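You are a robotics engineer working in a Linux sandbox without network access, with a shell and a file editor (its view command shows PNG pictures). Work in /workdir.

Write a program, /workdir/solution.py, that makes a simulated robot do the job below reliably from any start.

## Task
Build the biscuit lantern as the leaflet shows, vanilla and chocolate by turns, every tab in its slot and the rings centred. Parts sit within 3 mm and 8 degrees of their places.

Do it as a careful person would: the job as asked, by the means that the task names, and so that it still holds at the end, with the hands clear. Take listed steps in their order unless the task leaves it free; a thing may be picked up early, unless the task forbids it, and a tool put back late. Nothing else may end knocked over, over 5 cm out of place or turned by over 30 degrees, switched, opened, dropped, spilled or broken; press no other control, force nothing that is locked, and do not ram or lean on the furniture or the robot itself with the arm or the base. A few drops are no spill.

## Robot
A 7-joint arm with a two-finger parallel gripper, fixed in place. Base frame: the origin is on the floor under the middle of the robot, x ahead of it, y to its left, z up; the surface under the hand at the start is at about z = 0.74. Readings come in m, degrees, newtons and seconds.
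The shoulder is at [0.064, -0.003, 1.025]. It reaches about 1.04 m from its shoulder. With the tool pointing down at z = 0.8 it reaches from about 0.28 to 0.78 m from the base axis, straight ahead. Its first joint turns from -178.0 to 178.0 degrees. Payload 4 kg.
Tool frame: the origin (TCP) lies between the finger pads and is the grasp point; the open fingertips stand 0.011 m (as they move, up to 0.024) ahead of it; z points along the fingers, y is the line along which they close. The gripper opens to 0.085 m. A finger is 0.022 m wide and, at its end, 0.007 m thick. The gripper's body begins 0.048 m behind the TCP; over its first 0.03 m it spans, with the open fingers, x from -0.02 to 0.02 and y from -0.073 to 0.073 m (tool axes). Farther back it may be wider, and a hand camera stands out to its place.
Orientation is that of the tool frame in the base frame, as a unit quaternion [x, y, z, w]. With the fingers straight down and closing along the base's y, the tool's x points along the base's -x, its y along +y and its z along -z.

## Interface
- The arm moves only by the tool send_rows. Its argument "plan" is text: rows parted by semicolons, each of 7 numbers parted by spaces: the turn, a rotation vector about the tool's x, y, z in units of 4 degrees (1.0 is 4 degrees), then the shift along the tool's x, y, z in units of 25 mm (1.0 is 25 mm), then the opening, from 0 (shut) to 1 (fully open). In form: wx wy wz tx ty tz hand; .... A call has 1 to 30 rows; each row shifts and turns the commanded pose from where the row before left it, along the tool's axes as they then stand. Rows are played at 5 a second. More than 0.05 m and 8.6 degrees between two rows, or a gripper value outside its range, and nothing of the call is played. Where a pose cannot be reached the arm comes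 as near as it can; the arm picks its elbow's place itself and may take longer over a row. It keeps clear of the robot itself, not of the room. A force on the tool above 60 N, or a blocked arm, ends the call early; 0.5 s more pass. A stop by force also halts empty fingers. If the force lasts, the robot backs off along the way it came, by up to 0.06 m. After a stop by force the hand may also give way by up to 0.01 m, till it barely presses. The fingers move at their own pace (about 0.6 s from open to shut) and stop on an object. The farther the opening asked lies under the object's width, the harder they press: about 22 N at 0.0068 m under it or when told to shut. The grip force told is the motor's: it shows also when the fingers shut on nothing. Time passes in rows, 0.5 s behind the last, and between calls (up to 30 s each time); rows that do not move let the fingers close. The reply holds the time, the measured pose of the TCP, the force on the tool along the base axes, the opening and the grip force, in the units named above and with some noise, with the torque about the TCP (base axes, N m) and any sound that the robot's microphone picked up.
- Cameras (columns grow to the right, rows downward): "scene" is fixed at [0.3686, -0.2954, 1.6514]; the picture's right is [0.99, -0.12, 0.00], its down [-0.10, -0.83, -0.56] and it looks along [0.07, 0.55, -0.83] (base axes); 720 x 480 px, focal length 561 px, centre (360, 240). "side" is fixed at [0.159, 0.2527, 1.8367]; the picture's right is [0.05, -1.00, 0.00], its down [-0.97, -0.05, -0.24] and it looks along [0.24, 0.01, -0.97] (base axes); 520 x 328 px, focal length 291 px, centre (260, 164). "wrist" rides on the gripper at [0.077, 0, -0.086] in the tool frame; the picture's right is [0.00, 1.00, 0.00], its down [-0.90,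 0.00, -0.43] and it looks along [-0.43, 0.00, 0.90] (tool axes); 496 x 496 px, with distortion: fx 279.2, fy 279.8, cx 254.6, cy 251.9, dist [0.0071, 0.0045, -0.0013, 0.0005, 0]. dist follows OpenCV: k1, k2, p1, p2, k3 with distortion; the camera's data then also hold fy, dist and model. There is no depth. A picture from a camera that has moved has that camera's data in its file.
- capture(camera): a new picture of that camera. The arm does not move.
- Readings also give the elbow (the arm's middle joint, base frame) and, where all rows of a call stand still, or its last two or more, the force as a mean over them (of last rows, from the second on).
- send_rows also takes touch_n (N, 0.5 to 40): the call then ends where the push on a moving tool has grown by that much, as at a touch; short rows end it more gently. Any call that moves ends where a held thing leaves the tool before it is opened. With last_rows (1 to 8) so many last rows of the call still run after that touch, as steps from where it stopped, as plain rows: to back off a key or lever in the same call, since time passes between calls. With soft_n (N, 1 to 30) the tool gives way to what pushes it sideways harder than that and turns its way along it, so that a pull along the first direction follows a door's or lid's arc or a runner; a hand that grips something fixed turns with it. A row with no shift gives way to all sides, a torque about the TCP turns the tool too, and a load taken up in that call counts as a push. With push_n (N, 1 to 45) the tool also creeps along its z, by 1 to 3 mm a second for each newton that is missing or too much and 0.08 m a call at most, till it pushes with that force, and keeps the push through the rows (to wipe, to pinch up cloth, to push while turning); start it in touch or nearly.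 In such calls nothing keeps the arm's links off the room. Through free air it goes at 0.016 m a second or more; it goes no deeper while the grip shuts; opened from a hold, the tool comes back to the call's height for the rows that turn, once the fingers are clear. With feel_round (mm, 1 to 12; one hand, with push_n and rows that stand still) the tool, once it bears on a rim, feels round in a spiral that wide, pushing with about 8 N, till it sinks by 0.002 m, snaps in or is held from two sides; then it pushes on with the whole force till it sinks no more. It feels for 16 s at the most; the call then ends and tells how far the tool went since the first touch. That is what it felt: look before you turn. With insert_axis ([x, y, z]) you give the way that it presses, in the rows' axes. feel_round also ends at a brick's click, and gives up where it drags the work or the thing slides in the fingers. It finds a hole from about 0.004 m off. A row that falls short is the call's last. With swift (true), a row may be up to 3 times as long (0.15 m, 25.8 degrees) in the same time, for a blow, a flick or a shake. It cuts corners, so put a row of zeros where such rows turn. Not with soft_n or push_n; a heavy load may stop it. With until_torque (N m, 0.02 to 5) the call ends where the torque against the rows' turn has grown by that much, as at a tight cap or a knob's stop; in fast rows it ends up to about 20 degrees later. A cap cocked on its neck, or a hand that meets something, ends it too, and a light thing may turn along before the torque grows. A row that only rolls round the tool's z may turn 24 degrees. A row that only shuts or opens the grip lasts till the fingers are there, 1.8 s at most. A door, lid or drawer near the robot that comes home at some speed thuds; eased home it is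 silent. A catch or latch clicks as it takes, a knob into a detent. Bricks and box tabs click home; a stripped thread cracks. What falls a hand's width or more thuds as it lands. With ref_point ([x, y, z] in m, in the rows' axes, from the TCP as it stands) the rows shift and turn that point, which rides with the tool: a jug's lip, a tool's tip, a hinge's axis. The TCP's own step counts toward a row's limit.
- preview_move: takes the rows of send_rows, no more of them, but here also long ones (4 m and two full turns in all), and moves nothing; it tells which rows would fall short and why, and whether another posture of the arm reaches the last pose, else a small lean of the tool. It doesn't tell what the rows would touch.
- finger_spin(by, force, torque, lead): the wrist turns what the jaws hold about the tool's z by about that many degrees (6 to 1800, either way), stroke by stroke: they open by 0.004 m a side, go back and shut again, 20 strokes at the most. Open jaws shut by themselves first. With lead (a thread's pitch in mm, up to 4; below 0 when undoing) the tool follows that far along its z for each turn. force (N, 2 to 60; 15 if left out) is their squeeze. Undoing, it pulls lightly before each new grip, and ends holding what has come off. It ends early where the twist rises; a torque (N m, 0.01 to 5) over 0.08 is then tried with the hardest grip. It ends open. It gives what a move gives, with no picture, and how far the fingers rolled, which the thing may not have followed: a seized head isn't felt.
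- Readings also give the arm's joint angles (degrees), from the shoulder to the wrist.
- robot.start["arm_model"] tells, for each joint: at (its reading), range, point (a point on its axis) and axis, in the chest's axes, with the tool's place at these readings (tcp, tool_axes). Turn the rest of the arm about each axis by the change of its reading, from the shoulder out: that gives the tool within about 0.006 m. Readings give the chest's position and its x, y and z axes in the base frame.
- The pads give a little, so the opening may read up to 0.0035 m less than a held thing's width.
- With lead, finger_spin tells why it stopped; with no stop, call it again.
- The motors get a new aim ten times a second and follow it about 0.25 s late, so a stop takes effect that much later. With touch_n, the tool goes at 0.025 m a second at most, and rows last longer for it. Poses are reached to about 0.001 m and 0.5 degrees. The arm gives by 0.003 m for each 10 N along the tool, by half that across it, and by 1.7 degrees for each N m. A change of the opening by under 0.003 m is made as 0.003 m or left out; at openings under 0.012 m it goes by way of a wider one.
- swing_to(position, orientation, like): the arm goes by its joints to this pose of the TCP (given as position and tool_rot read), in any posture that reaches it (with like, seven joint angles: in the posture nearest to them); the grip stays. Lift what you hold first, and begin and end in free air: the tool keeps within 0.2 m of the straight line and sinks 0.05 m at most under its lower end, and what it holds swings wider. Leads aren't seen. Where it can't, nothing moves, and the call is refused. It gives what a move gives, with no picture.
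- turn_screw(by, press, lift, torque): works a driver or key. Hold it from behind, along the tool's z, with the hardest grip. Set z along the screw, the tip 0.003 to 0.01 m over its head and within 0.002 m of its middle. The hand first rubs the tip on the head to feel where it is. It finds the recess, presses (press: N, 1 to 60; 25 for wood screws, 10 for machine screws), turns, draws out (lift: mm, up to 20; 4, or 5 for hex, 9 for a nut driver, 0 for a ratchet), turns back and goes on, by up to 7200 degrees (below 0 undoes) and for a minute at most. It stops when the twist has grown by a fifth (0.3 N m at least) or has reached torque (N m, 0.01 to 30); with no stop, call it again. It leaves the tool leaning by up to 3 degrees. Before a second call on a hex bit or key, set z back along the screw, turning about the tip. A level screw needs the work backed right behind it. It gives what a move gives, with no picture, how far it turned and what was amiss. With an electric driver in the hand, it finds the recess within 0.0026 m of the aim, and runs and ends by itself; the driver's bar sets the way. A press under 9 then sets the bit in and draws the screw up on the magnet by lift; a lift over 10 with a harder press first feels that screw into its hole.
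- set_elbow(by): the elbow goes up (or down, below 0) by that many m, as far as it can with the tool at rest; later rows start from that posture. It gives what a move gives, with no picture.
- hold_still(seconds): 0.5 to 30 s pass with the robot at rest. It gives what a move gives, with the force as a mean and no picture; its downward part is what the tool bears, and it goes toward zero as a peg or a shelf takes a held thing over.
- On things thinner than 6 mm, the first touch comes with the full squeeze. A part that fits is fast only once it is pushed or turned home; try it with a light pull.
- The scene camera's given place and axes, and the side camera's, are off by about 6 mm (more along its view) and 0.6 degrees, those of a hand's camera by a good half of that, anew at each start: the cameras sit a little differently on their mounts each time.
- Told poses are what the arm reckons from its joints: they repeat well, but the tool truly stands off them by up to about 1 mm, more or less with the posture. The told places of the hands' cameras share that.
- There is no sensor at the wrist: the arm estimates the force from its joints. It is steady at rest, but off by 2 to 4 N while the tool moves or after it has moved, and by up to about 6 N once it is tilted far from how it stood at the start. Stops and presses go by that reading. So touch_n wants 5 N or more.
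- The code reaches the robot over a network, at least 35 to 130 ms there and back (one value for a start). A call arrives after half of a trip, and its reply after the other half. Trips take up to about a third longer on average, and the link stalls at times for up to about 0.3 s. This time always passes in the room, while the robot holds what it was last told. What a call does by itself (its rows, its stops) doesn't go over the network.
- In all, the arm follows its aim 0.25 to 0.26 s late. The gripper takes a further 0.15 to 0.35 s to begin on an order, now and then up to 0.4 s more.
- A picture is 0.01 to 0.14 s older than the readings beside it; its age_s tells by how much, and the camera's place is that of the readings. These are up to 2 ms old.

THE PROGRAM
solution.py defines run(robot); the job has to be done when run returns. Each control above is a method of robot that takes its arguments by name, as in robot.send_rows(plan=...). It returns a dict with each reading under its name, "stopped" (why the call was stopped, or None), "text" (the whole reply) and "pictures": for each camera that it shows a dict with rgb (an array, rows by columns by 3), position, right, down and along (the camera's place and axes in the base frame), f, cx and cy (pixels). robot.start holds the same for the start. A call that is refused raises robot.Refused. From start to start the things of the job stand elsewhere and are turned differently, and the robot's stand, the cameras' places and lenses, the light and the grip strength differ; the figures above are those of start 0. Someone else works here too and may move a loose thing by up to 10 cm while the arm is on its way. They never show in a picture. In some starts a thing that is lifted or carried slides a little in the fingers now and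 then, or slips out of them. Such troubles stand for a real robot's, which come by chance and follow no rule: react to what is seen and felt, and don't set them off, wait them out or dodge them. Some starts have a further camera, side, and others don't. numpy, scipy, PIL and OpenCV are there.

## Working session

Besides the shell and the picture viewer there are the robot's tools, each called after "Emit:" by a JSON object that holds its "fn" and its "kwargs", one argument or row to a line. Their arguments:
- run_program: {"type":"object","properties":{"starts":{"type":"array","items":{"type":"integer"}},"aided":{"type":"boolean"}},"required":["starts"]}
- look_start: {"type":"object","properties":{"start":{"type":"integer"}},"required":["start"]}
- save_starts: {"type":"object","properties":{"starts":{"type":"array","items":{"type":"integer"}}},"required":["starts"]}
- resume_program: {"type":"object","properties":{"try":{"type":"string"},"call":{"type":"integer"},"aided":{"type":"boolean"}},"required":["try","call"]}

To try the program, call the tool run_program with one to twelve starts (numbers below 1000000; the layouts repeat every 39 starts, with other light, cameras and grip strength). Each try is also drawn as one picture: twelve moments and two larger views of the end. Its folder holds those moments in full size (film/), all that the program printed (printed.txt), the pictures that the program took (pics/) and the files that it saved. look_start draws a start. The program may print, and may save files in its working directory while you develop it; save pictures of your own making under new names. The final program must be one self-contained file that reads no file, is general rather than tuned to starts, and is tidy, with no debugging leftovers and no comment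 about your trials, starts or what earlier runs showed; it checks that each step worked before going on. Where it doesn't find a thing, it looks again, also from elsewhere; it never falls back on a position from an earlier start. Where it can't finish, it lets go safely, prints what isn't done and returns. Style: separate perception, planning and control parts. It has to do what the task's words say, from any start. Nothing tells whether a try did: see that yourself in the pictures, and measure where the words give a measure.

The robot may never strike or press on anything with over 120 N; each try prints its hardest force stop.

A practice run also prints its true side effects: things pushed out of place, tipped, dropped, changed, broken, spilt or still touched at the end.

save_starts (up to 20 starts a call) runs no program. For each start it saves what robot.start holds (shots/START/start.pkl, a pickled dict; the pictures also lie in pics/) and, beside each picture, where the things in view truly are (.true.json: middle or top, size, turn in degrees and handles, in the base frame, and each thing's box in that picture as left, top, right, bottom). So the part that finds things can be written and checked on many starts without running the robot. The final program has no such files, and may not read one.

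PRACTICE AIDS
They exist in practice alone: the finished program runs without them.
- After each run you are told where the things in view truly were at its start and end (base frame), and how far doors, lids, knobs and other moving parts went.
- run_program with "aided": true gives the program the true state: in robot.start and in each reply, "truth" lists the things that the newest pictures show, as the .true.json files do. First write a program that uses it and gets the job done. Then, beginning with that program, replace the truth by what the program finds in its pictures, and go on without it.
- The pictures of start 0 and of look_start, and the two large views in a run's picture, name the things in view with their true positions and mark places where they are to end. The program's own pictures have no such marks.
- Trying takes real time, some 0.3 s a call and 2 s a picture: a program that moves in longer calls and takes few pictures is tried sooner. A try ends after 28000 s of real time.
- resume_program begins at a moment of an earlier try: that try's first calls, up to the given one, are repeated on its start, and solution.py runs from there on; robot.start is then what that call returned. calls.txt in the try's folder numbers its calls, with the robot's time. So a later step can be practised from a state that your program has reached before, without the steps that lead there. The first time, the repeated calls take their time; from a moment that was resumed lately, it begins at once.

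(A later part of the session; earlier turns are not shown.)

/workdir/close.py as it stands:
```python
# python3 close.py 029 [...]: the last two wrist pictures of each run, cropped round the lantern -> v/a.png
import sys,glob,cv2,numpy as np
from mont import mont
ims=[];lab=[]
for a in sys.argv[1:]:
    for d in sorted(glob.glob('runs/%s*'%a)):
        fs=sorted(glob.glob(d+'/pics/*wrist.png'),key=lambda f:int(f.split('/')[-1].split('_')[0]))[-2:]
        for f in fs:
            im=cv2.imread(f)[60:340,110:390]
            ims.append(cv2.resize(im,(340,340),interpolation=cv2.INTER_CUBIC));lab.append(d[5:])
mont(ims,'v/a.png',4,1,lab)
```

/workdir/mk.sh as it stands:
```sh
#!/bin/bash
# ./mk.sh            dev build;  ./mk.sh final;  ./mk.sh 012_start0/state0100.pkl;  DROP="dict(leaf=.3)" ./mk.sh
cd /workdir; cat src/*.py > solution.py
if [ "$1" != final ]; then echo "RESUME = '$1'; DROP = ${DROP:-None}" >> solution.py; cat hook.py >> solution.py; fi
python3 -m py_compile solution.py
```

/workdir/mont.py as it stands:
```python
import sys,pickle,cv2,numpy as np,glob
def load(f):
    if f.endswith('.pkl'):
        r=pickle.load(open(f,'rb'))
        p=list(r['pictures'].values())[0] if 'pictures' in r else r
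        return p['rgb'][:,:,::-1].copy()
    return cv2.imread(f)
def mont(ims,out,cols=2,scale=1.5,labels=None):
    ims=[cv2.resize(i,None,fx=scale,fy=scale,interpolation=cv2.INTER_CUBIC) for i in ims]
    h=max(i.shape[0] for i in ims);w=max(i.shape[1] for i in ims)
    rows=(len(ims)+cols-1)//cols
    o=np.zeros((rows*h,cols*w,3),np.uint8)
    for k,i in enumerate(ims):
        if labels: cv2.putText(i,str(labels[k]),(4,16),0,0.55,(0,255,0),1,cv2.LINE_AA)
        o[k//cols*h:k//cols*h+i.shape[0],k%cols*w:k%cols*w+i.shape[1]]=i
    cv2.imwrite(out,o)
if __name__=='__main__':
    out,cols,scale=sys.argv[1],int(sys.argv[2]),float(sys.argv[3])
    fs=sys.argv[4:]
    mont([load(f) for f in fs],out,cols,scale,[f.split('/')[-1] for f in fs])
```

View /workdir/v/a.png

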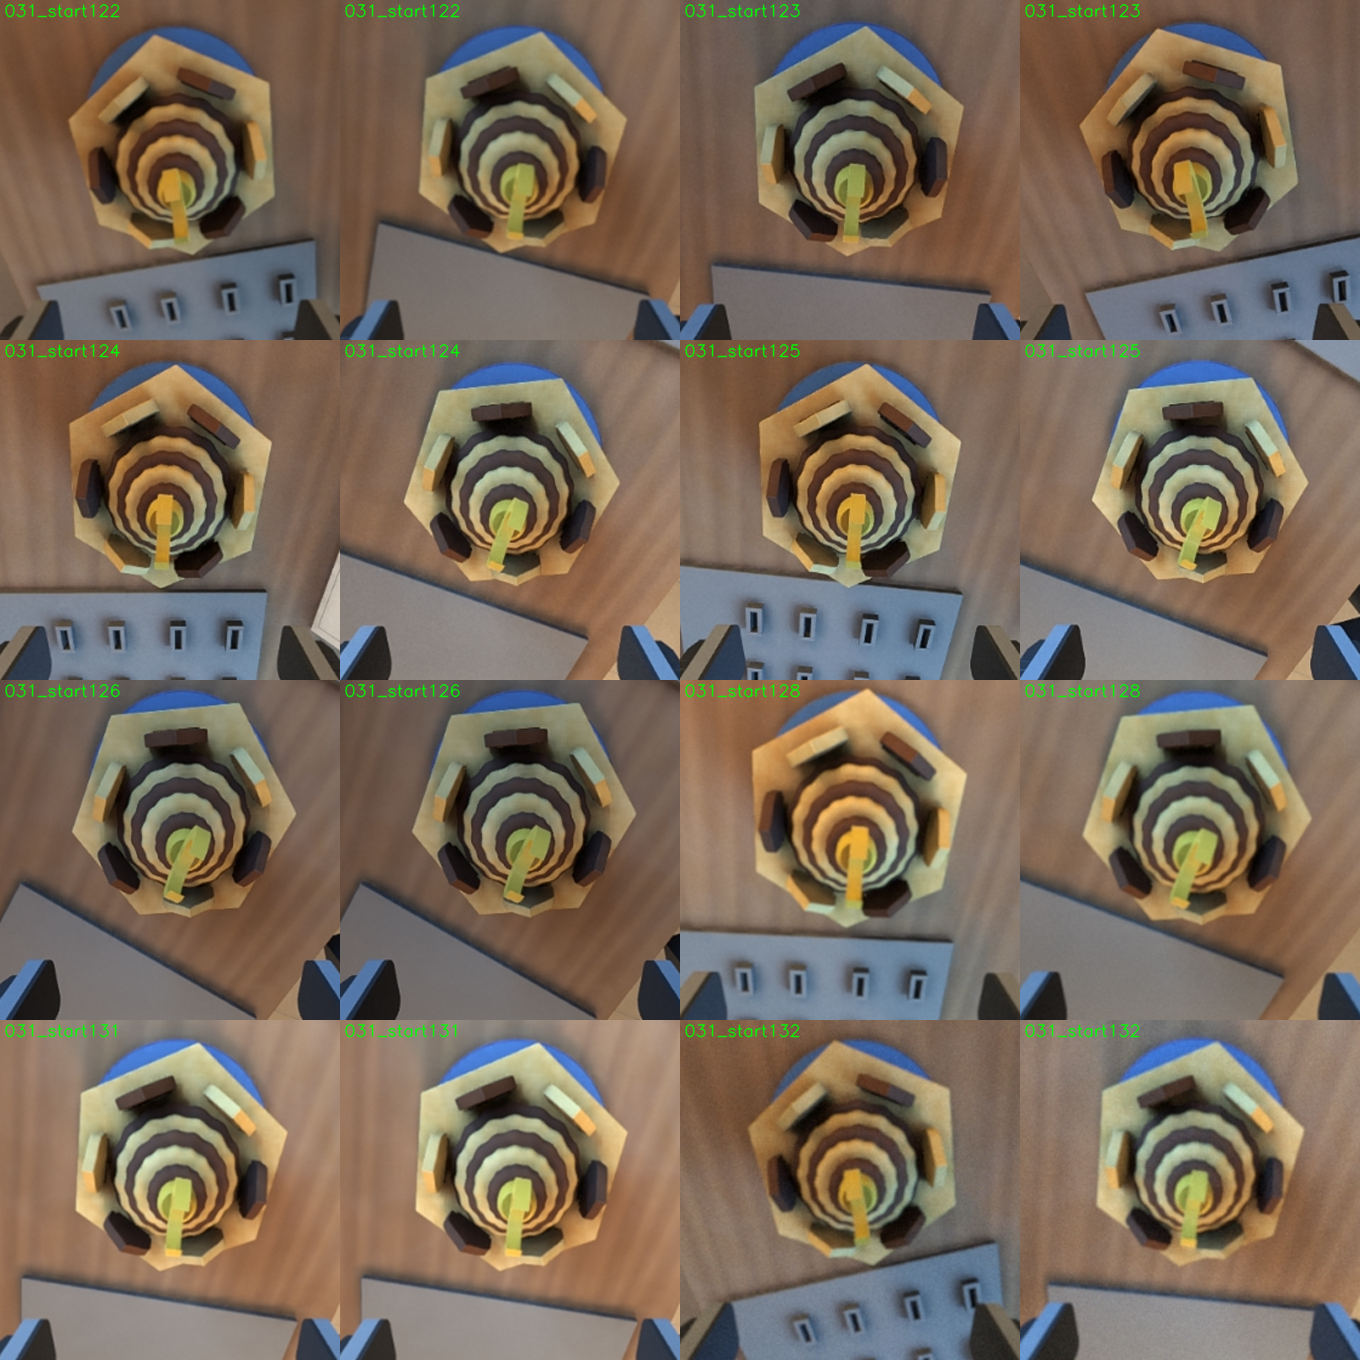

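Emit:
{"fn": "run_program", "kwargs": {
  "starts": [133,134,136,137,139,140,141,142,143]
}}

```text
start 133: the program ran to its end; ended at 1350 s after 901 calls; force stops 0; side effects: none; picture: runs/032_start133/film.png
truly, at the start (base frame, m): vanilla window biscuit middle [0.564, -0.242, 0.799], turned -84.0 degrees; chocolate leaf biscuit middle [0.43, -0.256, 0.775], turned -84.0 degrees; chocolate window biscuit middle [0.5, -0.249, 0.799], turned -84.0 degrees; vanilla leaf biscuit middle [0.37, -0.262, 0.775], turned -84.0 degrees; vanilla window biscuit middle [0.573, -0.327, 0.799], turned -84.0 degrees; chocolate leaf biscuit middle [0.439, -0.341, 0.775], turned -84.0 degrees; chocolate window biscuit middle [0.509, -0.333, 0.799], turned -84.0 degrees; vanilla leaf biscuit middle [0.379, -0.347, 0.775], turned -84.0 degrees; vanilla window biscuit middle [0.582, -0.411, 0.799], turned -84.0 degrees; chocolate leaf biscuit middle [0.448, -0.425, 0.775], turned -84.0 degrees; chocolate window biscuit middle [0.517, -0.418, 0.799], turned -84.0 degrees; vanilla leaf biscuit middle [0.388, -0.431, 0.775], turned -84.0 degrees; battery candle middle [0.299, -0.286, 0.774], turned -171.0 degrees; roof biscuit middle [0.361, 0.179, 0.757], turned 111.0 degrees; largest ring biscuit middle [0.53, 0.173, 0.755], turned -126.0 degrees; large ring biscuit middle [0.604, 0.286, 0.755], turned -80.0 degrees
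truly, at the end (base frame, m): vanilla window biscuit middle [0.421, -0.05, 0.801], turned -90.0 degrees; chocolate leaf biscuit middle [0.494, -0.008, 0.871], turned -30.0 degrees; chocolate window biscuit middle [0.446, -0.092, 0.801], turned -30.0 degrees; vanilla leaf biscuit middle [0.446, -0.091, 0.871], turned 150.0 degrees; vanilla window biscuit middle [0.494, -0.092, 0.801], turned 30.0 degrees; chocolate leaf biscuit middle [0.422, -0.05, 0.871], turned -90.0 degrees; chocolate window biscuit middle [0.518, -0.05, 0.801], turned 90.0 degrees; vanilla leaf biscuit middle [0.517, -0.05, 0.871], turned -90.0 degrees; vanilla window biscuit middle [0.494, -0.008, 0.801], turned -30.0 degrees; chocolate leaf biscuit middle [0.494, -0.091, 0.871], turned -151.0 degrees; chocolate window biscuit middle [0.446, -0.008, 0.801], turned 30.0 degrees; vanilla leaf biscuit middle [0.446, -0.008, 0.871], turned -150.0 degrees; battery candle middle [0.47, -0.049, 0.776], turned -170.0 degrees; roof biscuit middle [0.47, -0.05, 0.851], turned 150.0 degrees; largest ring biscuit middle [0.47, -0.05, 0.863], turned -112.0 degrees; large ring biscuit middle [0.47, -0.05, 0.874], turned 0.0 degrees

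start 134: the program ran to its end; ended at 1385 s after 974 calls; force stops 0; side effects: none; picture: runs/032_start134/film.png
truly, at the start (base frame, m): vanilla window biscuit middle [0.588, 0.344, 0.799], turned -42.0 degrees; chocolate leaf biscuit middle [0.497, 0.243, 0.775], turned -42.0 degrees; chocolate window biscuit middle [0.544, 0.295, 0.799], turned -42.0 degrees; vanilla leaf biscuit middle [0.457, 0.199, 0.775], turned -42.0 degrees; vanilla window biscuit middle [0.651, 0.287, 0.799], turned -42.0 degrees; chocolate leaf biscuit middle [0.56, 0.186, 0.775], turned -42.0 degrees; chocolate window biscuit middle [0.607, 0.238, 0.799], turned -42.0 degrees; vanilla leaf biscuit middle [0.52, 0.142, 0.775], turned -42.0 degrees; vanilla window biscuit middle [0.714, 0.23, 0.799], turned -42.0 degrees; chocolate leaf biscuit middle [0.624, 0.13, 0.775], turned -42.0 degrees; chocolate window biscuit middle [0.67, 0.182, 0.799], turned -42.0 degrees; vanilla leaf biscuit middle [0.583, 0.085, 0.775], turned -42.0 degrees; battery candle middle [0.465, 0.083, 0.774], turned 129.0 degrees; roof biscuit middle [0.164, 0.438, 0.757], turned 9.0 degrees; largest ring biscuit middle [0.328, 0.625, 0.755], turned -145.0 degrees; large ring biscuit middle [0.268, 0.735, 0.755], turned -5.0 degrees
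truly, at the end (base frame, m): vanilla window biscuit middle [0.368, 0.369, 0.801], turned -45.0 degrees; chocolate leaf biscuit middle [0.369, 0.369, 0.871], turned -45.0 degrees; chocolate window biscuit middle [0.415, 0.357, 0.801], turned -165.0 degrees; vanilla leaf biscuit middle [0.415, 0.358, 0.871], turned 15.0 degrees; vanilla window biscuit middle [0.449, 0.391, 0.801], turned -105.0 degrees; chocolate leaf biscuit middle [0.45, 0.391, 0.871], turned -105.0 degrees; chocolate window biscuit middle [0.437, 0.437, 0.801], turned 135.0 degrees; vanilla leaf biscuit middle [0.437, 0.437, 0.871], turned -45.0 degrees; vanilla window biscuit middle [0.391, 0.449, 0.801], turned -165.0 degrees; chocolate leaf biscuit middle [0.39, 0.45, 0.871], turned 15.0 degrees; chocolate window biscuit middle [0.356, 0.415, 0.801], turned -105.0 degrees; vanilla leaf biscuit middle [0.357, 0.416, 0.871], turned -105.0 degrees; battery candle middle [0.404, 0.404, 0.776], turned -146.0 degrees; roof biscuit middle [0.403, 0.403, 0.851], turned -165.0 degrees; largest ring biscuit middle [0.403, 0.404, 0.863], turned -135.0 degrees; large ring biscuit middle [0.403, 0.404, 0.874], turned 68.0 degrees

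start 136: the program ran to its end; ended at 1512 s after 1012 calls; force stops 0; side effects: none; picture: runs/032_start136/film.png
truly, at the start (base frame, m): vanilla window biscuit middle [0.53, -0.305, 0.799], turned -90.0 degrees; chocolate leaf biscuit middle [0.395, -0.305, 0.775], turned -90.0 degrees; chocolate window biscuit middle [0.465, -0.305, 0.799], turned -90.0 degrees; vanilla leaf biscuit middle [0.335, -0.305, 0.775], turned -90.0 degrees; vanilla window biscuit middle [0.53, -0.39, 0.799], turned -90.0 degrees; chocolate leaf biscuit middle [0.395, -0.39, 0.775], turned -90.0 degrees; chocolate window biscuit middle [0.465, -0.39, 0.799], turned -90.0 degrees; vanilla leaf biscuit middle [0.335, -0.39, 0.775], turned -90.0 degrees; vanilla window biscuit middle [0.53, -0.475, 0.799], turned -90.0 degrees; chocolate leaf biscuit middle [0.395, -0.475, 0.775], turned -90.0 degrees; chocolate window biscuit middle [0.465, -0.475, 0.799], turned -90.0 degrees; vanilla leaf biscuit middle [0.335, -0.475, 0.775], turned -90.0 degrees; battery candle middle [0.27, -0.309, 0.774], turned 176.0 degrees; roof biscuit middle [0.276, 0.105, 0.757], turned -64.0 degrees; largest ring biscuit middle [0.516, 0.109, 0.755], turned 49.0 degrees; large ring biscuit middle [0.496, 0.23, 0.755], turned 25.0 degrees
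truly, at the end (base frame, m): vanilla window biscuit middle [0.372, -0.1, 0.801], turned -90.0 degrees; chocolate leaf biscuit middle [0.372, -0.101, 0.871], turned -90.0 degrees; chocolate window biscuit middle [0.396, -0.142, 0.801], turned -30.0 degrees; vanilla leaf biscuit middle [0.397, -0.142, 0.871], turned -29.0 degrees; vanilla window biscuit middle [0.444, -0.141, 0.801], turned 30.0 degrees; chocolate leaf biscuit middle [0.445, -0.142, 0.871], turned -150.0 degrees; chocolate window biscuit middle [0.468, -0.1, 0.801], turned -90.0 degrees; vanilla leaf biscuit middle [0.468, -0.1, 0.871], turned -90.0 degrees; vanilla window biscuit middle [0.444, -0.058, 0.801], turned -30.0 degrees; chocolate leaf biscuit middle [0.445, -0.059, 0.871], turned 151.0 degrees; chocolate window biscuit middle [0.397, -0.058, 0.801], turned 30.0 degrees; vanilla leaf biscuit middle [0.396, -0.059, 0.871], turned -150.0 degrees; battery candle middle [0.419, -0.099, 0.776], turned -170.0 degrees; roof biscuit middle [0.42, -0.1, 0.851], turned -150.0 degrees; largest ring biscuit middle [0.421, -0.1, 0.863], turned 68.0 degrees; large ring biscuit middle [0.42, -0.1, 0.874], turned -67.0 degrees
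Trying again: the arm was stopped on its way.
Trying again: the largest ring was not where it was seen.

start 137: the program ran to its end; ended at 1350 s after 965 calls; force stops 0; side effects: none; picture: runs/032_start137/film.png
truly, at the start (base frame, m): vanilla window biscuit middle [0.519, -0.237, 0.799], turned -95.0 degrees; chocolate leaf biscuit middle [0.384, -0.226, 0.775], turned -95.0 degrees; chocolate window biscuit middle [0.454, -0.232, 0.799], turned -95.0 degrees; vanilla leaf biscuit middle [0.324, -0.222, 0.775], turned -95.0 degrees; vanilla window biscuit middle [0.512, -0.322, 0.799], turned -95.0 degrees; chocolate leaf biscuit middle [0.377, -0.311, 0.775], turned -95.0 degrees; chocolate window biscuit middle [0.447, -0.317, 0.799], turned -95.0 degrees; vanilla leaf biscuit middle [0.318, -0.306, 0.775], turned -95.0 degrees; vanilla window biscuit middle [0.505, -0.406, 0.799], turned -95.0 degrees; chocolate leaf biscuit middle [0.371, -0.396, 0.775], turned -95.0 degrees; chocolate window biscuit middle [0.441, -0.401, 0.799], turned -95.0 degrees; vanilla leaf biscuit middle [0.311, -0.391, 0.775], turned -95.0 degrees; battery candle middle [0.235, -0.398, 0.774], turned 81.0 degrees; roof biscuit middle [0.316, 0.173, 0.757], turned -97.0 degrees; largest ring biscuit middle [0.493, 0.164, 0.755], turned 176.0 degrees; large ring biscuit middle [0.567, 0.276, 0.755], turned -103.0 degrees
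truly, at the end (base frame, m): vanilla window biscuit middle [0.372, -0.05, 0.801], turned -90.0 degrees; chocolate leaf biscuit middle [0.372, -0.051, 0.871], turned -90.0 degrees; chocolate window biscuit middle [0.396, -0.091, 0.801], turned 150.0 degrees; vanilla leaf biscuit middle [0.397, -0.009, 0.871], turned 30.0 degrees; vanilla window biscuit middle [0.444, -0.092, 0.801], turned -150.0 degrees; chocolate leaf biscuit middle [0.444, -0.092, 0.871], turned -150.0 degrees; chocolate window biscuit middle [0.469, -0.05, 0.801], turned 90.0 degrees; vanilla leaf biscuit middle [0.397, -0.092, 0.871], turned -30.0 degrees; vanilla window biscuit middle [0.444, -0.008, 0.801], turned -30.0 degrees; chocolate leaf biscuit middle [0.444, -0.01, 0.871], turned 150.0 degrees; chocolate window biscuit middle [0.396, -0.009, 0.801], turned 30.0 degrees; vanilla leaf biscuit middle [0.469, -0.051, 0.871], turned -90.0 degrees; battery candle middle [0.42, -0.049, 0.776], turned -144.0 degrees; roof biscuit middle [0.421, -0.051, 0.851], turned 90.0 degrees; largest ring biscuit middle [0.421, -0.051, 0.863], turned -135.0 degrees; large ring biscuit middle [0.42, -0.051, 0.874], turned -90.0 degrees

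start 139: the program ran to its end; ended at 1299 s after 899 calls; force stops 0; side effects: none; picture: runs/032_start139/film.png
truly, at the start (base frame, m): vanilla window biscuit middle [0.585, -0.246, 0.799], turned -91.0 degrees; chocolate leaf biscuit middle [0.45, -0.243, 0.775], turned -91.0 degrees; chocolate window biscuit middle [0.52, -0.244, 0.799], turned -91.0 degrees; vanilla leaf biscuit middle [0.39, -0.242, 0.775], turned -91.0 degrees; vanilla window biscuit middle [0.583, -0.331, 0.799], turned -91.0 degrees; chocolate leaf biscuit middle [0.448, -0.328, 0.775], turned -91.0 degrees; chocolate window biscuit middle [0.518, -0.329, 0.799], turned -91.0 degrees; vanilla leaf biscuit middle [0.388, -0.327, 0.775], turned -91.0 degrees; vanilla window biscuit middle [0.582, -0.416, 0.799], turned -91.0 degrees; chocolate leaf biscuit middle [0.447, -0.413, 0.775], turned -91.0 degrees; chocolate window biscuit middle [0.517, -0.414, 0.799], turned -91.0 degrees; vanilla leaf biscuit middle [0.387, -0.412, 0.775], turned -91.0 degrees; battery candle middle [0.303, -0.286, 0.774], turned -9.0 degrees; roof biscuit middle [0.362, 0.129, 0.757], turned 87.0 degrees; largest ring biscuit middle [0.567, 0.119, 0.755], turned -68.0 degrees; large ring biscuit middle [0.573, 0.278, 0.755], turned -156.0 degrees
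truly, at the end (base frame, m): vanilla window biscuit middle [0.422, -0.05, 0.801], turned -90.0 degrees; chocolate leaf biscuit middle [0.494, -0.008, 0.871], turned -30.0 degrees; chocolate window biscuit middle [0.446, -0.092, 0.801], turned 150.0 degrees; vanilla leaf biscuit middle [0.445, -0.091, 0.871], turned 150.0 degrees; vanilla window biscuit middle [0.494, -0.092, 0.801], turned -150.0 degrees; chocolate leaf biscuit middle [0.422, -0.05, 0.871], turned -90.0 degrees; chocolate window biscuit middle [0.518, -0.05, 0.801], turned -90.0 degrees; vanilla leaf biscuit middle [0.518, -0.051, 0.871], turned -90.0 degrees; vanilla window biscuit middle [0.494, -0.009, 0.801], turned -30.0 degrees; chocolate leaf biscuit middle [0.494, -0.092, 0.871], turned -150.0 degrees; chocolate window biscuit middle [0.446, -0.008, 0.801], turned 30.0 degrees; vanilla leaf biscuit middle [0.446, -0.009, 0.871], turned 30.0 degrees; battery candle middle [0.47, -0.049, 0.776], turned -31.0 degrees; roof biscuit middle [0.47, -0.05, 0.851], turned 150.0 degrees; largest ring biscuit middle [0.47, -0.05, 0.863], turned 67.0 degrees; large ring biscuit middle [0.469, -0.05, 0.874], turned -90.0 degrees

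start 140: the program ran to its end; ended at 1367 s after 944 calls; force stops 0; side effects: none; picture: runs/032_start140/film.png
truly, at the start (base frame, m): vanilla window biscuit middle [0.648, 0.37, 0.799], turned -44.0 degrees; chocolate leaf biscuit middle [0.554, 0.273, 0.775], turned -44.0 degrees; chocolate window biscuit middle [0.603, 0.323, 0.799], turned -44.0 degrees; vanilla leaf biscuit middle [0.512, 0.231, 0.775], turned -44.0 degrees; vanilla window biscuit middle [0.709, 0.31, 0.799], turned -44.0 degrees; chocolate leaf biscuit middle [0.614, 0.214, 0.775], turned -44.0 degrees; chocolate window biscuit middle [0.664, 0.264, 0.799], turned -44.0 degrees; vanilla leaf biscuit middle [0.572, 0.171, 0.775], turned -44.0 degrees; vanilla window biscuit middle [0.77, 0.251, 0.799], turned -44.0 degrees; chocolate leaf biscuit middle [0.675, 0.154, 0.775], turned -44.0 degrees; chocolate window biscuit middle [0.724, 0.204, 0.799], turned -44.0 degrees; vanilla leaf biscuit middle [0.633, 0.111, 0.775], turned -44.0 degrees; battery candle middle [0.472, 0.215, 0.774], turned -149.0 degrees; roof biscuit middle [0.189, 0.492, 0.757], turned -159.0 degrees; largest ring biscuit middle [0.332, 0.638, 0.755], turned -8.0 degrees; large ring biscuit middle [0.292, 0.815, 0.752], turned -44.0 degrees
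truly, at the end (base frame, m): vanilla window biscuit middle [0.404, 0.405, 0.801], turned -45.0 degrees; chocolate leaf biscuit middle [0.427, 0.486, 0.871], turned 15.0 degrees; chocolate window biscuit middle [0.451, 0.392, 0.801], turned -165.0 degrees; vanilla leaf biscuit middle [0.451, 0.392, 0.871], turned -166.0 degrees; vanilla window biscuit middle [0.484, 0.426, 0.801], turned 75.0 degrees; chocolate leaf biscuit middle [0.405, 0.406, 0.871], turned -45.0 degrees; chocolate window biscuit middle [0.473, 0.473, 0.801], turned 135.0 degrees; vanilla leaf biscuit middle [0.473, 0.473, 0.871], turned -45.0 degrees; vanilla window biscuit middle [0.426, 0.485, 0.801], turned 15.0 degrees; chocolate leaf biscuit middle [0.485, 0.426, 0.871], turned -105.0 degrees; chocolate window biscuit middle [0.392, 0.451, 0.801], turned 75.0 degrees; vanilla leaf biscuit middle [0.393, 0.452, 0.871], turned 75.0 degrees; battery candle middle [0.439, 0.439, 0.776], turned -133.0 degrees; roof biscuit middle [0.439, 0.439, 0.851], turned -105.0 degrees; largest ring biscuit middle [0.439, 0.439, 0.863], turned -68.0 degrees; large ring biscuit middle [0.439, 0.439, 0.874], turned 23.0 degrees

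start 141: the program ran to its end; ended at 1346 s after 890 calls; force stops 0; side effects: none; picture: runs/032_start141/film.png
truly, at the start (base frame, m): vanilla window biscuit middle [0.543, 0.336, 0.799], turned -45.0 degrees; chocolate leaf biscuit middle [0.449, 0.239, 0.775], turned -45.0 degrees; chocolate window biscuit middle [0.498, 0.289, 0.799], turned -45.0 degrees; vanilla leaf biscuit middle [0.407, 0.197, 0.775], turned -45.0 degrees; vanilla window biscuit middle [0.604, 0.276, 0.799], turned -45.0 degrees; chocolate leaf biscuit middle [0.509, 0.18, 0.775], turned -45.0 degrees; chocolate window biscuit middle [0.558, 0.23, 0.799], turned -45.0 degrees; vanilla leaf biscuit middle [0.467, 0.137, 0.775], turned -45.0 degrees; vanilla window biscuit middle [0.665, 0.216, 0.799], turned -45.0 degrees; chocolate leaf biscuit middle [0.57, 0.12, 0.775], turned -45.0 degrees; chocolate window biscuit middle [0.619, 0.17, 0.799], turned -45.0 degrees; vanilla leaf biscuit middle [0.528, 0.077, 0.775], turned -45.0 degrees; battery candle middle [0.37, 0.122, 0.774], turned -165.0 degrees; roof biscuit middle [0.129, 0.472, 0.757], turned -58.0 degrees; largest ring biscuit middle [0.267, 0.606, 0.755], turned -161.0 degrees; large ring biscuit middle [0.185, 0.756, 0.754], turned -109.0 degrees
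truly, at the end (base frame, m): vanilla window biscuit middle [0.299, 0.369, 0.801], turned -45.0 degrees; chocolate leaf biscuit middle [0.298, 0.369, 0.871], turned -45.0 degrees; chocolate window biscuit middle [0.285, 0.416, 0.801], turned 75.0 degrees; vanilla leaf biscuit middle [0.345, 0.357, 0.871], turned 16.0 degrees; vanilla window biscuit middle [0.378, 0.391, 0.801], turned -105.0 degrees; chocolate leaf biscuit middle [0.319, 0.45, 0.871], turned 15.0 degrees; chocolate window biscuit middle [0.345, 0.357, 0.801], turned -165.0 degrees; vanilla leaf biscuit middle [0.365, 0.439, 0.871], turned -45.0 degrees; vanilla window biscuit middle [0.319, 0.45, 0.801], turned -165.0 degrees; chocolate leaf biscuit middle [0.378, 0.392, 0.871], turned -104.0 degrees; chocolate window biscuit middle [0.366, 0.437, 0.801], turned -45.0 degrees; vanilla leaf biscuit middle [0.285, 0.415, 0.871], turned 76.0 degrees; battery candle middle [0.332, 0.402, 0.776], turned -130.0 degrees; roof biscuit middle [0.332, 0.404, 0.851], turned -164.0 degrees; largest ring biscuit middle [0.332, 0.404, 0.863], turned -134.0 degrees; large ring biscuit middle [0.331, 0.404, 0.874], turned 135.0 degrees

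start 142: the program ran to its end; ended at 1478 s after 961 calls; force stops 0; side effects: none; picture: runs/032_start142/film.png
truly, at the start (base frame, m): vanilla window biscuit middle [0.556, -0.135, 0.799], turned -88.0 degrees; chocolate leaf biscuit middle [0.421, -0.14, 0.775], turned -88.0 degrees; chocolate window biscuit middle [0.491, -0.137, 0.799], turned -88.0 degrees; vanilla leaf biscuit middle [0.361, -0.142, 0.775], turned -88.0 degrees; vanilla window biscuit middle [0.56, -0.22, 0.799], turned -88.0 degrees; chocolate leaf biscuit middle [0.425, -0.225, 0.775], turned -88.0 degrees; chocolate window biscuit middle [0.495, -0.222, 0.799], turned -88.0 degrees; vanilla leaf biscuit middle [0.365, -0.227, 0.775], turned -88.0 degrees; vanilla window biscuit middle [0.563, -0.305, 0.799], turned -88.0 degrees; chocolate leaf biscuit middle [0.428, -0.31, 0.775], turned -88.0 degrees; chocolate window biscuit middle [0.498, -0.307, 0.799], turned -88.0 degrees; vanilla leaf biscuit middle [0.368, -0.312, 0.775], turned -88.0 degrees; battery candle middle [0.286, -0.097, 0.774], turned 71.0 degrees; roof biscuit middle [0.368, 0.292, 0.757], turned -103.0 degrees; largest ring biscuit middle [0.57, 0.316, 0.755], turned 83.0 degrees; large ring biscuit middle [0.589, 0.423, 0.755], turned 26.0 degrees
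truly, at the end (base frame, m): vanilla window biscuit middle [0.422, 0.05, 0.801], turned -90.0 degrees; chocolate leaf biscuit middle [0.423, 0.05, 0.871], turned -90.0 degrees; chocolate window biscuit middle [0.446, 0.008, 0.801], turned 150.0 degrees; vanilla leaf biscuit middle [0.446, 0.091, 0.871], turned 30.0 degrees; vanilla window biscuit middle [0.494, 0.009, 0.801], turned -150.0 degrees; chocolate leaf biscuit middle [0.494, 0.009, 0.871], turned -150.0 degrees; chocolate window biscuit middle [0.518, 0.05, 0.801], turned 90.0 degrees; vanilla leaf biscuit middle [0.447, 0.009, 0.871], turned -30.0 degrees; vanilla window biscuit middle [0.494, 0.092, 0.801], turned 150.0 degrees; chocolate leaf biscuit middle [0.495, 0.091, 0.871], turned -30.0 degrees; chocolate window biscuit middle [0.446, 0.092, 0.801], turned 30.0 degrees; vanilla leaf biscuit middle [0.519, 0.05, 0.871], turned -90.0 degrees; battery candle middle [0.47, 0.05, 0.776], turned 159.0 degrees; roof biscuit middle [0.471, 0.05, 0.851], turned -150.0 degrees; largest ring biscuit middle [0.471, 0.05, 0.863], turned 112.0 degrees; large ring biscuit middle [0.47, 0.051, 0.874], turned -22.0 degrees
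Trying again: the fingers did not get hold of the finial.
Trying again: the finial was not where it was seen.

start 143: the program ran to its end; ended at 1430 s after 977 calls; force stops 0; side effects: none; picture: runs/032_start143/film.png
truly, at the start (base frame, m): vanilla window biscuit middle [0.543, 0.33, 0.799], turned -47.0 degrees; chocolate leaf biscuit middle [0.444, 0.239, 0.775], turned -47.0 degrees; chocolate window biscuit middle [0.495, 0.286, 0.799], turned -47.0 degrees; vanilla leaf biscuit middle [0.4, 0.198, 0.775], turned -47.0 degrees; vanilla window biscuit middle [0.601, 0.268, 0.799], turned -47.0 degrees; chocolate leaf biscuit middle [0.502, 0.176, 0.775], turned -47.0 degrees; chocolate window biscuit middle [0.553, 0.224, 0.799], turned -47.0 degrees; vanilla leaf biscuit middle [0.458, 0.136, 0.775], turned -47.0 degrees; vanilla window biscuit middle [0.658, 0.206, 0.799], turned -47.0 degrees; chocolate leaf biscuit middle [0.559, 0.114, 0.775], turned -47.0 degrees; chocolate window biscuit middle [0.611, 0.161, 0.799], turned -47.0 degrees; vanilla leaf biscuit middle [0.515, 0.073, 0.775], turned -47.0 degrees; battery candle middle [0.418, 0.108, 0.774], turned -121.0 degrees; roof biscuit middle [0.088, 0.476, 0.757], turned -44.0 degrees; largest ring biscuit middle [0.249, 0.557, 0.755], turned 89.0 degrees; large ring biscuit middle [0.133, 0.733, 0.755], turned 102.0 degrees
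truly, at the end (base frame, m): vanilla window biscuit middle [0.299, 0.369, 0.801], turned -45.0 degrees; chocolate leaf biscuit middle [0.299, 0.37, 0.871], turned -45.0 degrees; chocolate window biscuit middle [0.344, 0.356, 0.801], turned -165.0 degrees; vanilla leaf biscuit middle [0.345, 0.357, 0.871], turned 15.0 degrees; vanilla window biscuit middle [0.378, 0.391, 0.801], turned -105.0 degrees; chocolate leaf biscuit middle [0.379, 0.39, 0.871], turned -105.0 degrees; chocolate window biscuit middle [0.366, 0.437, 0.801], turned 135.0 degrees; vanilla leaf biscuit middle [0.287, 0.416, 0.871], turned 75.0 degrees; vanilla window biscuit middle [0.32, 0.45, 0.801], turned -165.0 degrees; chocolate leaf biscuit middle [0.32, 0.45, 0.871], turned 16.0 degrees; chocolate window biscuit middle [0.286, 0.415, 0.801], turned -105.0 degrees; vanilla leaf biscuit middle [0.366, 0.437, 0.871], turned -45.0 degrees; battery candle middle [0.332, 0.402, 0.776], turned -148.0 degrees; roof biscuit middle [0.333, 0.403, 0.851], turned -165.0 degrees; largest ring biscuit middle [0.333, 0.403, 0.863], turned -180.0 degrees; large ring biscuit middle [0.333, 0.403, 0.874], turned -180.0 degrees
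```

```bash
cd /workdir; sed -i "s/(340,340)/(300,300)/; s/'v\/a.png',4/'v\/a.png',6 if len(ims)>16 else 4/" close.py; python3 close.py 032; grep -v -E "s (send_rows|swing_to|capture|hold_still)$" runs/032_start136/calls.txt | head -20; awk '{print $4}' runs/032_start136/calls.txt | head -130 | uniq -c | awk '{printf "%s×%s ",$2,$1}'
```

```text
capture×2 swing_to×1 send_rows×1 swing_to×3 capture×1 swing_to×1 capture×1 swing_to×1 capture×1 swing_to×1 capture×1 swing_to×1 capture×1 swing_to×1 capture×1 swing_to×1 capture×1 swing_to×1 capture×1 swing_to×1 capture×1 swing_to×1 capture×1 swing_to×2 capture×1 swing_to×2 capture×1 swing_to×3 capture×1 swing_to×1 capture×1 swing_to×2 capture×1 send_rows×1 swing_to×1 capture×1 swing_to×1 capture×1 send_rows×4 swing_to×2 capture×1 send_rows×2 capture×1 send_rows×2 capture×1 send_rows×2 capture×1 send_rows×1 swing_to×2 capture×1 swing_to×1 capture×1 send_rows×16 hold_still×2 send_rows×4 hold_still×2 send_rows×3 swing_to×2 capture×1 send_rows×2 capture×1 send_rows×2 capture×1 send_rows×2 capture×1 send_rows×1 swing_to×1 capture×1 swing_to×1 capture×1 send_rows×18 
```

View /workdir/v/a.png

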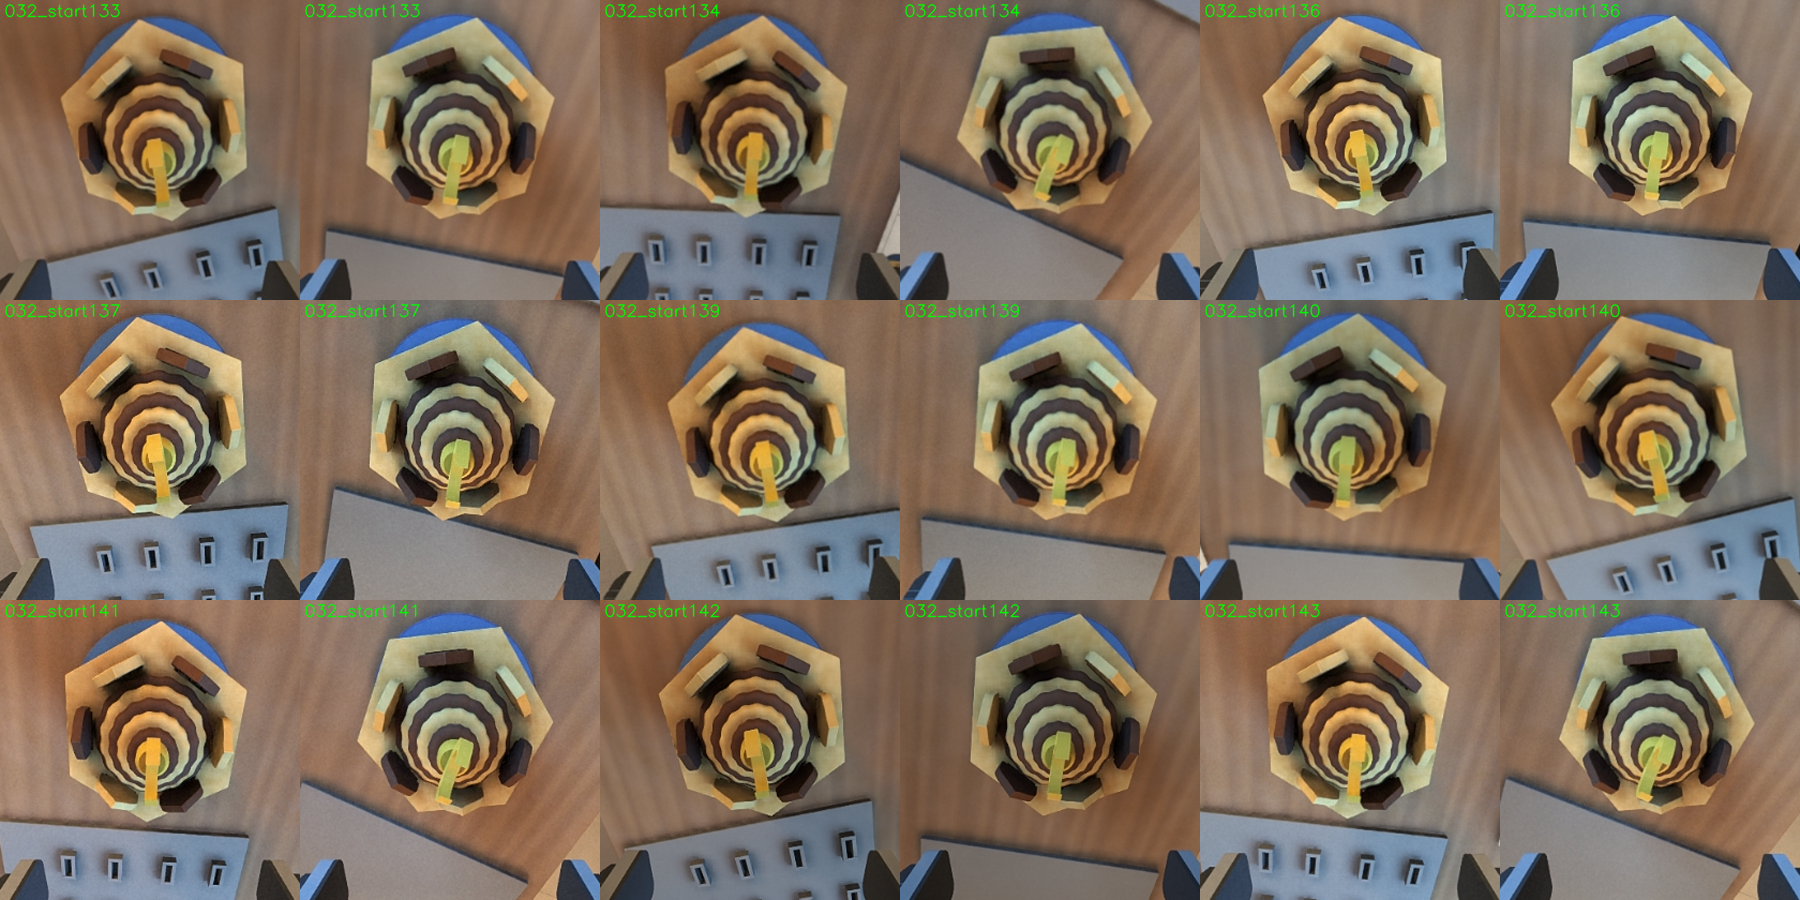

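```bash
cd /workdir; ./mk.sh; tail -1 solution.py | cut -c1-60
```

```text
    import resource; _log('END real %.0f cpu %.0f rss %.0f' 
```

Emit:
{"fn": "run_program", "kwargs": {
  "starts": [136,142],
  "aided": true
}}

```text
start 136: the program ran to its end; ended at 1460 s after 983 calls; force stops 0; side effects: none; picture: runs/033_start136/film.png
truly, at the start (base frame, m): vanilla window biscuit middle [0.53, -0.305, 0.799], turned -90.0 degrees; chocolate leaf biscuit middle [0.395, -0.305, 0.775], turned -90.0 degrees; chocolate window biscuit middle [0.465, -0.305, 0.799], turned -90.0 degrees; vanilla leaf biscuit middle [0.335, -0.305, 0.775], turned -90.0 degrees; vanilla window biscuit middle [0.53, -0.39, 0.799], turned -90.0 degrees; chocolate leaf biscuit middle [0.395, -0.39, 0.775], turned -90.0 degrees; chocolate window biscuit middle [0.465, -0.39, 0.799], turned -90.0 degrees; vanilla leaf biscuit middle [0.335, -0.39, 0.775], turned -90.0 degrees; vanilla window biscuit middle [0.53, -0.475, 0.799], turned -90.0 degrees; chocolate leaf biscuit middle [0.395, -0.475, 0.775], turned -90.0 degrees; chocolate window biscuit middle [0.465, -0.475, 0.799], turned -90.0 degrees; vanilla leaf biscuit middle [0.335, -0.475, 0.775], turned -90.0 degrees; battery candle middle [0.27, -0.309, 0.774], turned 176.0 degrees; roof biscuit middle [0.276, 0.105, 0.757], turned -64.0 degrees; largest ring biscuit middle [0.516, 0.109, 0.755], turned 49.0 degrees; large ring biscuit middle [0.496, 0.23, 0.755], turned 25.0 degrees
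truly, at the end (base frame, m): vanilla window biscuit middle [0.372, -0.1, 0.801], turned -90.0 degrees; chocolate leaf biscuit middle [0.373, -0.099, 0.871], turned -90.0 degrees; chocolate window biscuit middle [0.396, -0.141, 0.801], turned -30.0 degrees; vanilla leaf biscuit middle [0.396, -0.141, 0.871], turned 149.0 degrees; vanilla window biscuit middle [0.444, -0.142, 0.801], turned 30.0 degrees; chocolate leaf biscuit middle [0.444, -0.142, 0.871], turned -150.0 degrees; chocolate window biscuit middle [0.468, -0.1, 0.801], turned -90.0 degrees; vanilla leaf biscuit middle [0.469, -0.1, 0.871], turned -91.0 degrees; vanilla window biscuit middle [0.445, -0.058, 0.801], turned -30.0 degrees; chocolate leaf biscuit middle [0.445, -0.058, 0.871], turned -29.0 degrees; chocolate window biscuit middle [0.396, -0.058, 0.801], turned 30.0 degrees; vanilla leaf biscuit middle [0.397, -0.058, 0.871], turned 30.0 degrees; battery candle middle [0.419, -0.1, 0.776], turned -168.0 degrees; roof biscuit middle [0.421, -0.099, 0.851], turned -30.0 degrees; largest ring biscuit middle [0.421, -0.099, 0.863], turned 68.0 degrees; large ring biscuit middle [0.42, -0.099, 0.874], turned 68.0 degrees
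414 Trying again: the fingers did not get hold of the largest ring.
617 Trying again: the smallest ring was not where it was seen.

start 142: the program ran to its end; ended at 1592 s after 1044 calls; force stops 0; side effects: none; picture: runs/033_start142/film.png
truly, at the start (base frame, m): vanilla window biscuit middle [0.556, -0.135, 0.799], turned -88.0 degrees; chocolate leaf biscuit middle [0.421, -0.14, 0.775], turned -88.0 degrees; chocolate window biscuit middle [0.491, -0.137, 0.799], turned -88.0 degrees; vanilla leaf biscuit middle [0.361, -0.142, 0.775], turned -88.0 degrees; vanilla window biscuit middle [0.56, -0.22, 0.799], turned -88.0 degrees; chocolate leaf biscuit middle [0.425, -0.225, 0.775], turned -88.0 degrees; chocolate window biscuit middle [0.495, -0.222, 0.799], turned -88.0 degrees; vanilla leaf biscuit middle [0.365, -0.227, 0.775], turned -88.0 degrees; vanilla window biscuit middle [0.563, -0.305, 0.799], turned -88.0 degrees; chocolate leaf biscuit middle [0.428, -0.31, 0.775], turned -88.0 degrees; chocolate window biscuit middle [0.498, -0.307, 0.799], turned -88.0 degrees; vanilla leaf biscuit middle [0.368, -0.312, 0.775], turned -88.0 degrees; battery candle middle [0.286, -0.097, 0.774], turned 71.0 degrees; roof biscuit middle [0.368, 0.292, 0.757], turned -103.0 degrees; largest ring biscuit middle [0.57, 0.316, 0.755], turned 83.0 degrees; large ring biscuit middle [0.589, 0.423, 0.755], turned 26.0 degrees
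truly, at the end (base frame, m): vanilla window biscuit middle [0.422, 0.05, 0.801], turned -90.0 degrees; chocolate leaf biscuit middle [0.422, 0.05, 0.871], turned -90.0 degrees; chocolate window biscuit middle [0.446, 0.008, 0.801], turned 150.0 degrees; vanilla leaf biscuit middle [0.446, 0.091, 0.871], turned 30.0 degrees; vanilla window biscuit middle [0.495, 0.009, 0.801], turned -150.0 degrees; chocolate leaf biscuit middle [0.494, 0.092, 0.871], turned -31.0 degrees; chocolate window biscuit middle [0.518, 0.05, 0.801], turned 90.0 degrees; vanilla leaf biscuit middle [0.518, 0.051, 0.871], turned -90.0 degrees; vanilla window biscuit middle [0.494, 0.092, 0.801], turned 150.0 degrees; chocolate leaf biscuit middle [0.494, 0.009, 0.871], turned -150.0 degrees; chocolate window biscuit middle [0.446, 0.092, 0.801], turned 30.0 degrees; vanilla leaf biscuit middle [0.446, 0.009, 0.871], turned -30.0 degrees; battery candle middle [0.47, 0.051, 0.776], turned 121.0 degrees; roof biscuit middle [0.47, 0.05, 0.851], turned -90.0 degrees; largest ring biscuit middle [0.47, 0.05, 0.863], turned 0.0 degrees; large ring biscuit middle [0.469, 0.05, 0.874], turned 22.0 degrees
958 Trying again: the fingers did not get hold of the finial.
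961 Trying again: the finial was not where it was seen.
979 Trying again: the fingers did not get hold of the finial.
982 Trying again: the finial was not where it was seen.
```

```bash
cd /workdir; ./mk.sh final; md5sum solution.py final_029.py; awk '{if(p=="swing_to" && $4!="swing_to" && $4!="capture") print pl, "->", $0; p=$4; pl=$0}' runs/032_start136/calls.txt; echo; sed -n '/==== STEP 19/,$p' runs/033_start142/log.txt | cut -c1-220 | head -70
```

```text
7d5531536d50a798f7c81291d83d6a0e  solution.py
7d5531536d50a798f7c81291d83d6a0e  final_029.py
3 4.4 s swing_to -> 4 5.2 s send_rows
372 586.1 s swing_to -> 373 586.9 s send_rows
493 801.9 s swing_to -> 494 803.0 s hold_still
544 870.2 s swing_to -> 545 871.2 s hold_still

945 1390 ==== STEP 19 finial
945 1390 CHOOSE finial [ 332.8 -407.6  750.3] y-47.6 t96.2 w32 cost 9.5 lean 56/40 [ 68 -42  85 147] [80 26 90 36] DETOUR 1.2s
946 1392  route [(1.058), (0.958), (0.842)] 0.4s
950 1401  track True 0.77/0.77 0.77/0.79 [(0.71, 0.77)] [-0.6 -1.1 0.1 -0.5 0.4 -0.1] T?
952 1403  track True 0.80/0.84 0.84/0.85 [(0.64, 0.84)] [0.2 1.2 0.5 0.3 -0.3 0.8] T?
954 1405  settle [0.3 -0.3 0.2 0.2 -0.1 0.1]
955 1408  feel True [-0.3 0.4 -0.2 0.1 0.2 0.1]
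956 1410    stop send_rows stopped in row 1: the held thing left the tool; the commanded pose is now t [-0.4, -2.2, 4.9] 0.0 22.1
956 1410  shut 0.0>0.0/22.1
958 1413 >> Trying again: the fingers did not get hold of the finial.
958 1413 == again 19 finial
958 1413 CHOOSE finial [ 332.1 -407.7  750.5] y-47.6 t96.0 w32 cost 13.6 lean 56/40 [ 69 -42  84 148] [80 26 90 36] DETOUR 1.5s
961 1417  track False 0.36/0.36 0.38/0.38 [(0.24, 0.38)] [0.0 0.0 0.0 0.0 0.0 0.0] T?
961 1417 >> Trying again: the finial was not where it was seen.
961 1417 == again 19 finial
962 1418  route [(0.96), (0.93)] 0.0s
969 1436  find finial 3 [(0.77, '[ 343.4 -408.9  750.3] y152.8 t96.5')]  T? 1.8s
969 1436 CHOOSE finial [ 343.4 -408.9  750.3] y152.8 t96.5 w32 cost 11.9 lean 46/50 [ 53 -29  92 -32] [114 -54  66 139] DETOUR 3.1s
972 1446  track True 0.39/0.42 0.37/0.39 0.89/0.88 0.89/0.88 [(0.74, 0.89)] [0.3 0.6 -0.8 -0.5 -0.1 -0.2] T?
974 1447  track True 0.88/0.87 0.92/0.91 [(0.83, 0.92)] [0.4 -0.4 1.1 -0.1 0.1 0.1] T?
975 1448  settle [0.2 -0.1 0.3 -0.1 0.1 -0.1]
976 1451  feel True [0.4 0.5 -0.0 -0.0 0.1 0.1]
977 1453  shut 0.0>8.4/28.2
979 1456 >> Trying again: the fingers did not get hold of the finial.
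979 1456 == again 19 finial
979 1456 CHOOSE finial [ 342.7 -408.9  750.1] y152.8 t97.0 w32 cost 15.9 lean 47/50 [ 53 -29  92 -32] [114 -54  66 139] DETOUR 0.8s
982 1459  track False 0.40/0.43 0.40/0.43 [(0.18, 0.4)] [0.0 0.0 0.0 0.0 0.0 0.0] T?
982 1459 >> Trying again: the finial was not where it was seen.
982 1459 == again 19 finial
988 1486  swing True [ -61.5   24.1    4.4  100.6  -17.6   46.  -123.2] [ -64.32   24.11   -0.    100.44  -14.67   45.55 -126.28]
989 1486  find finial 3 [(0.75, '[ 360.3 -416.9  751.1] y-22.8 t101.5')]  T? 1.9s
989 1486 CHOOSE finial [ 360.3 -416.9  751.1] y-22.8 t101.5 w32 cost 17.1 lean 41/60 [ 48 -25  93 145] [87 42 92 33] DETOUR 3.0s
990 1490  route [(0.865), (0.835)] 0.2s
993 1505  track True 0.78/0.73 0.75/0.78 0.75/0.78 0.75/0.75 [(0.71, 0.75)] [-0.3 0.2 0.2 0.0 -0.1 0.0] T?
995 1507  track True 0.79/0.79 0.78/0.82 0.78/0.82 0.83/0.84 [(0.8, 0.83)] [-0.0 -0.0 -0.1 0.0 0.1 -0.0] T?
996 1508  settle [-0.1 -0.3 -0.3 -0.1 -0.0 0.2]
997 1512  feel True [-0.0 -0.0 0.3 0.0 0.1 -0.2]
998 1514  shut 0.0>32.0/28.1
999 1516    load 32.0/28.8
999 1516  route [(0.869), (0.899), (1.015), (0.985)] 0.6s
1004 1526  held 0.79/0.76 [-0.1 -0.2 -0.1 0.1 -1.3 -0.8] dent 0.2 0.7s T?
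1004 1526  follow True 0.76/0.70 [-0.6 0.4 0.8 0.0 -0.0 -0.2] T[ 0.6  0.1 -0.4] y-30 t0
1006 1530  feel True left 18.9
1007 1530  held 0.81/0.78 [0.2 0.4 -0.2 -0.6 -1.1 -1.1] dent 0.2 0.6s T?
1007 1530  follow True 0.80/0.77 [0.5 0.3 -0.1 0.0 0.0 0.2] T[ 1.1  0.4 -0.4] y-30 t0
1008 1532  settle [-0.4 -0.0 -0.3 -0.1 0.0 -0.1]
1009 1535  feel True left -0.7
1010 1535  held 0.82/0.77 [0.3 -0.1 -0.4 -0.0 -0.8 -0.7] dent 0.2 0.6s T?
1012 1537  feel True left -0.4
1014 1541 == again 19 finial
1014 1541 CHOOSE finial [471.   50.7 912.6] y179.8 t0.6 w6 cost 0.0 lean 1/0 [100   0  59  -6] [100   0  59  83]  0.1s
1015 1542  route [(0.996), (1.044)] 0.1s
1018 1546  track True 0.82/0.82 0.81/0.80 0.81/0.80 0.81/0.81 [(0.73, 0.81)] [-0.4 0.9 -0.1 0.5 -0.2 0.9] T?
1020 1548  track True 0.82/0.82 0.79/0.79 0.79/0.79 0.86/0.85 [(0.76, 0.86)] [0.2 0.4 -0.3 -0.0 -0.0 0.3] T?
1022 1550  settle [0.4 0.5 -0.2 -0.0 0.0 -0.1]
1023 1554  feel True [-0.4 0.0 0.2 -0.0 -0.0 0.1]
1024 1555  shut 0.0>6.0/28.4
1027 1562  held 0.85/0.86 [-0.1 0.6 0.4 -0.3 -0.3 0.6] dent -0.0 0.7s T?
1027 1562  follow True 0.87/0.87 [0.2 -0.5 -0.4 -0.0 -0.0 -0.2] T[ 0.5  0.2 -0.9] y-30 t0
1029 1566  feel True left 18.8
1030 1566  held 0.89/0.89 [-0.2 0.7 0.3 -0.3 -0.3 1.0] dent 0.0 0.0s T?
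1030 1566  follow True 0.95/0.95 [-0.1 0.0 0.2 -0.0 -0.0 -0.1] T[ 0.6  0.3 -0.6] y-30 t0
1031 1567  settle [-0.3 0.0 -0.0 0.0 -0.0 -0.0]
1032 1570  feel True left -0.3
1033 1570  held 0.87/0.87 [-0.5 0.0 0.4 0.2 -0.8 0.4] dent 0.0 0.0s T?
1035 1573  feel True left -0.6
1038 1576  follow True 0.89/0.95 [0.2 -0.1 -0.3 -0.0 -0.0 0.1] T[ 0.5  0.2 -0.9] y-30 t0
1038 1576  seated finial True 0.87/0.85 0.87/0.86 [-0.4 0.5 -0.0 -0.0 0.0 0.6] T?
1038 1576 == look over
1043 1589  follow True 0.82/0.86 [-0.1 -0.0 0.1 -0.0 -0.0 -0.1] T[ 0.6  0.2 -0.8] y-30 t0
```

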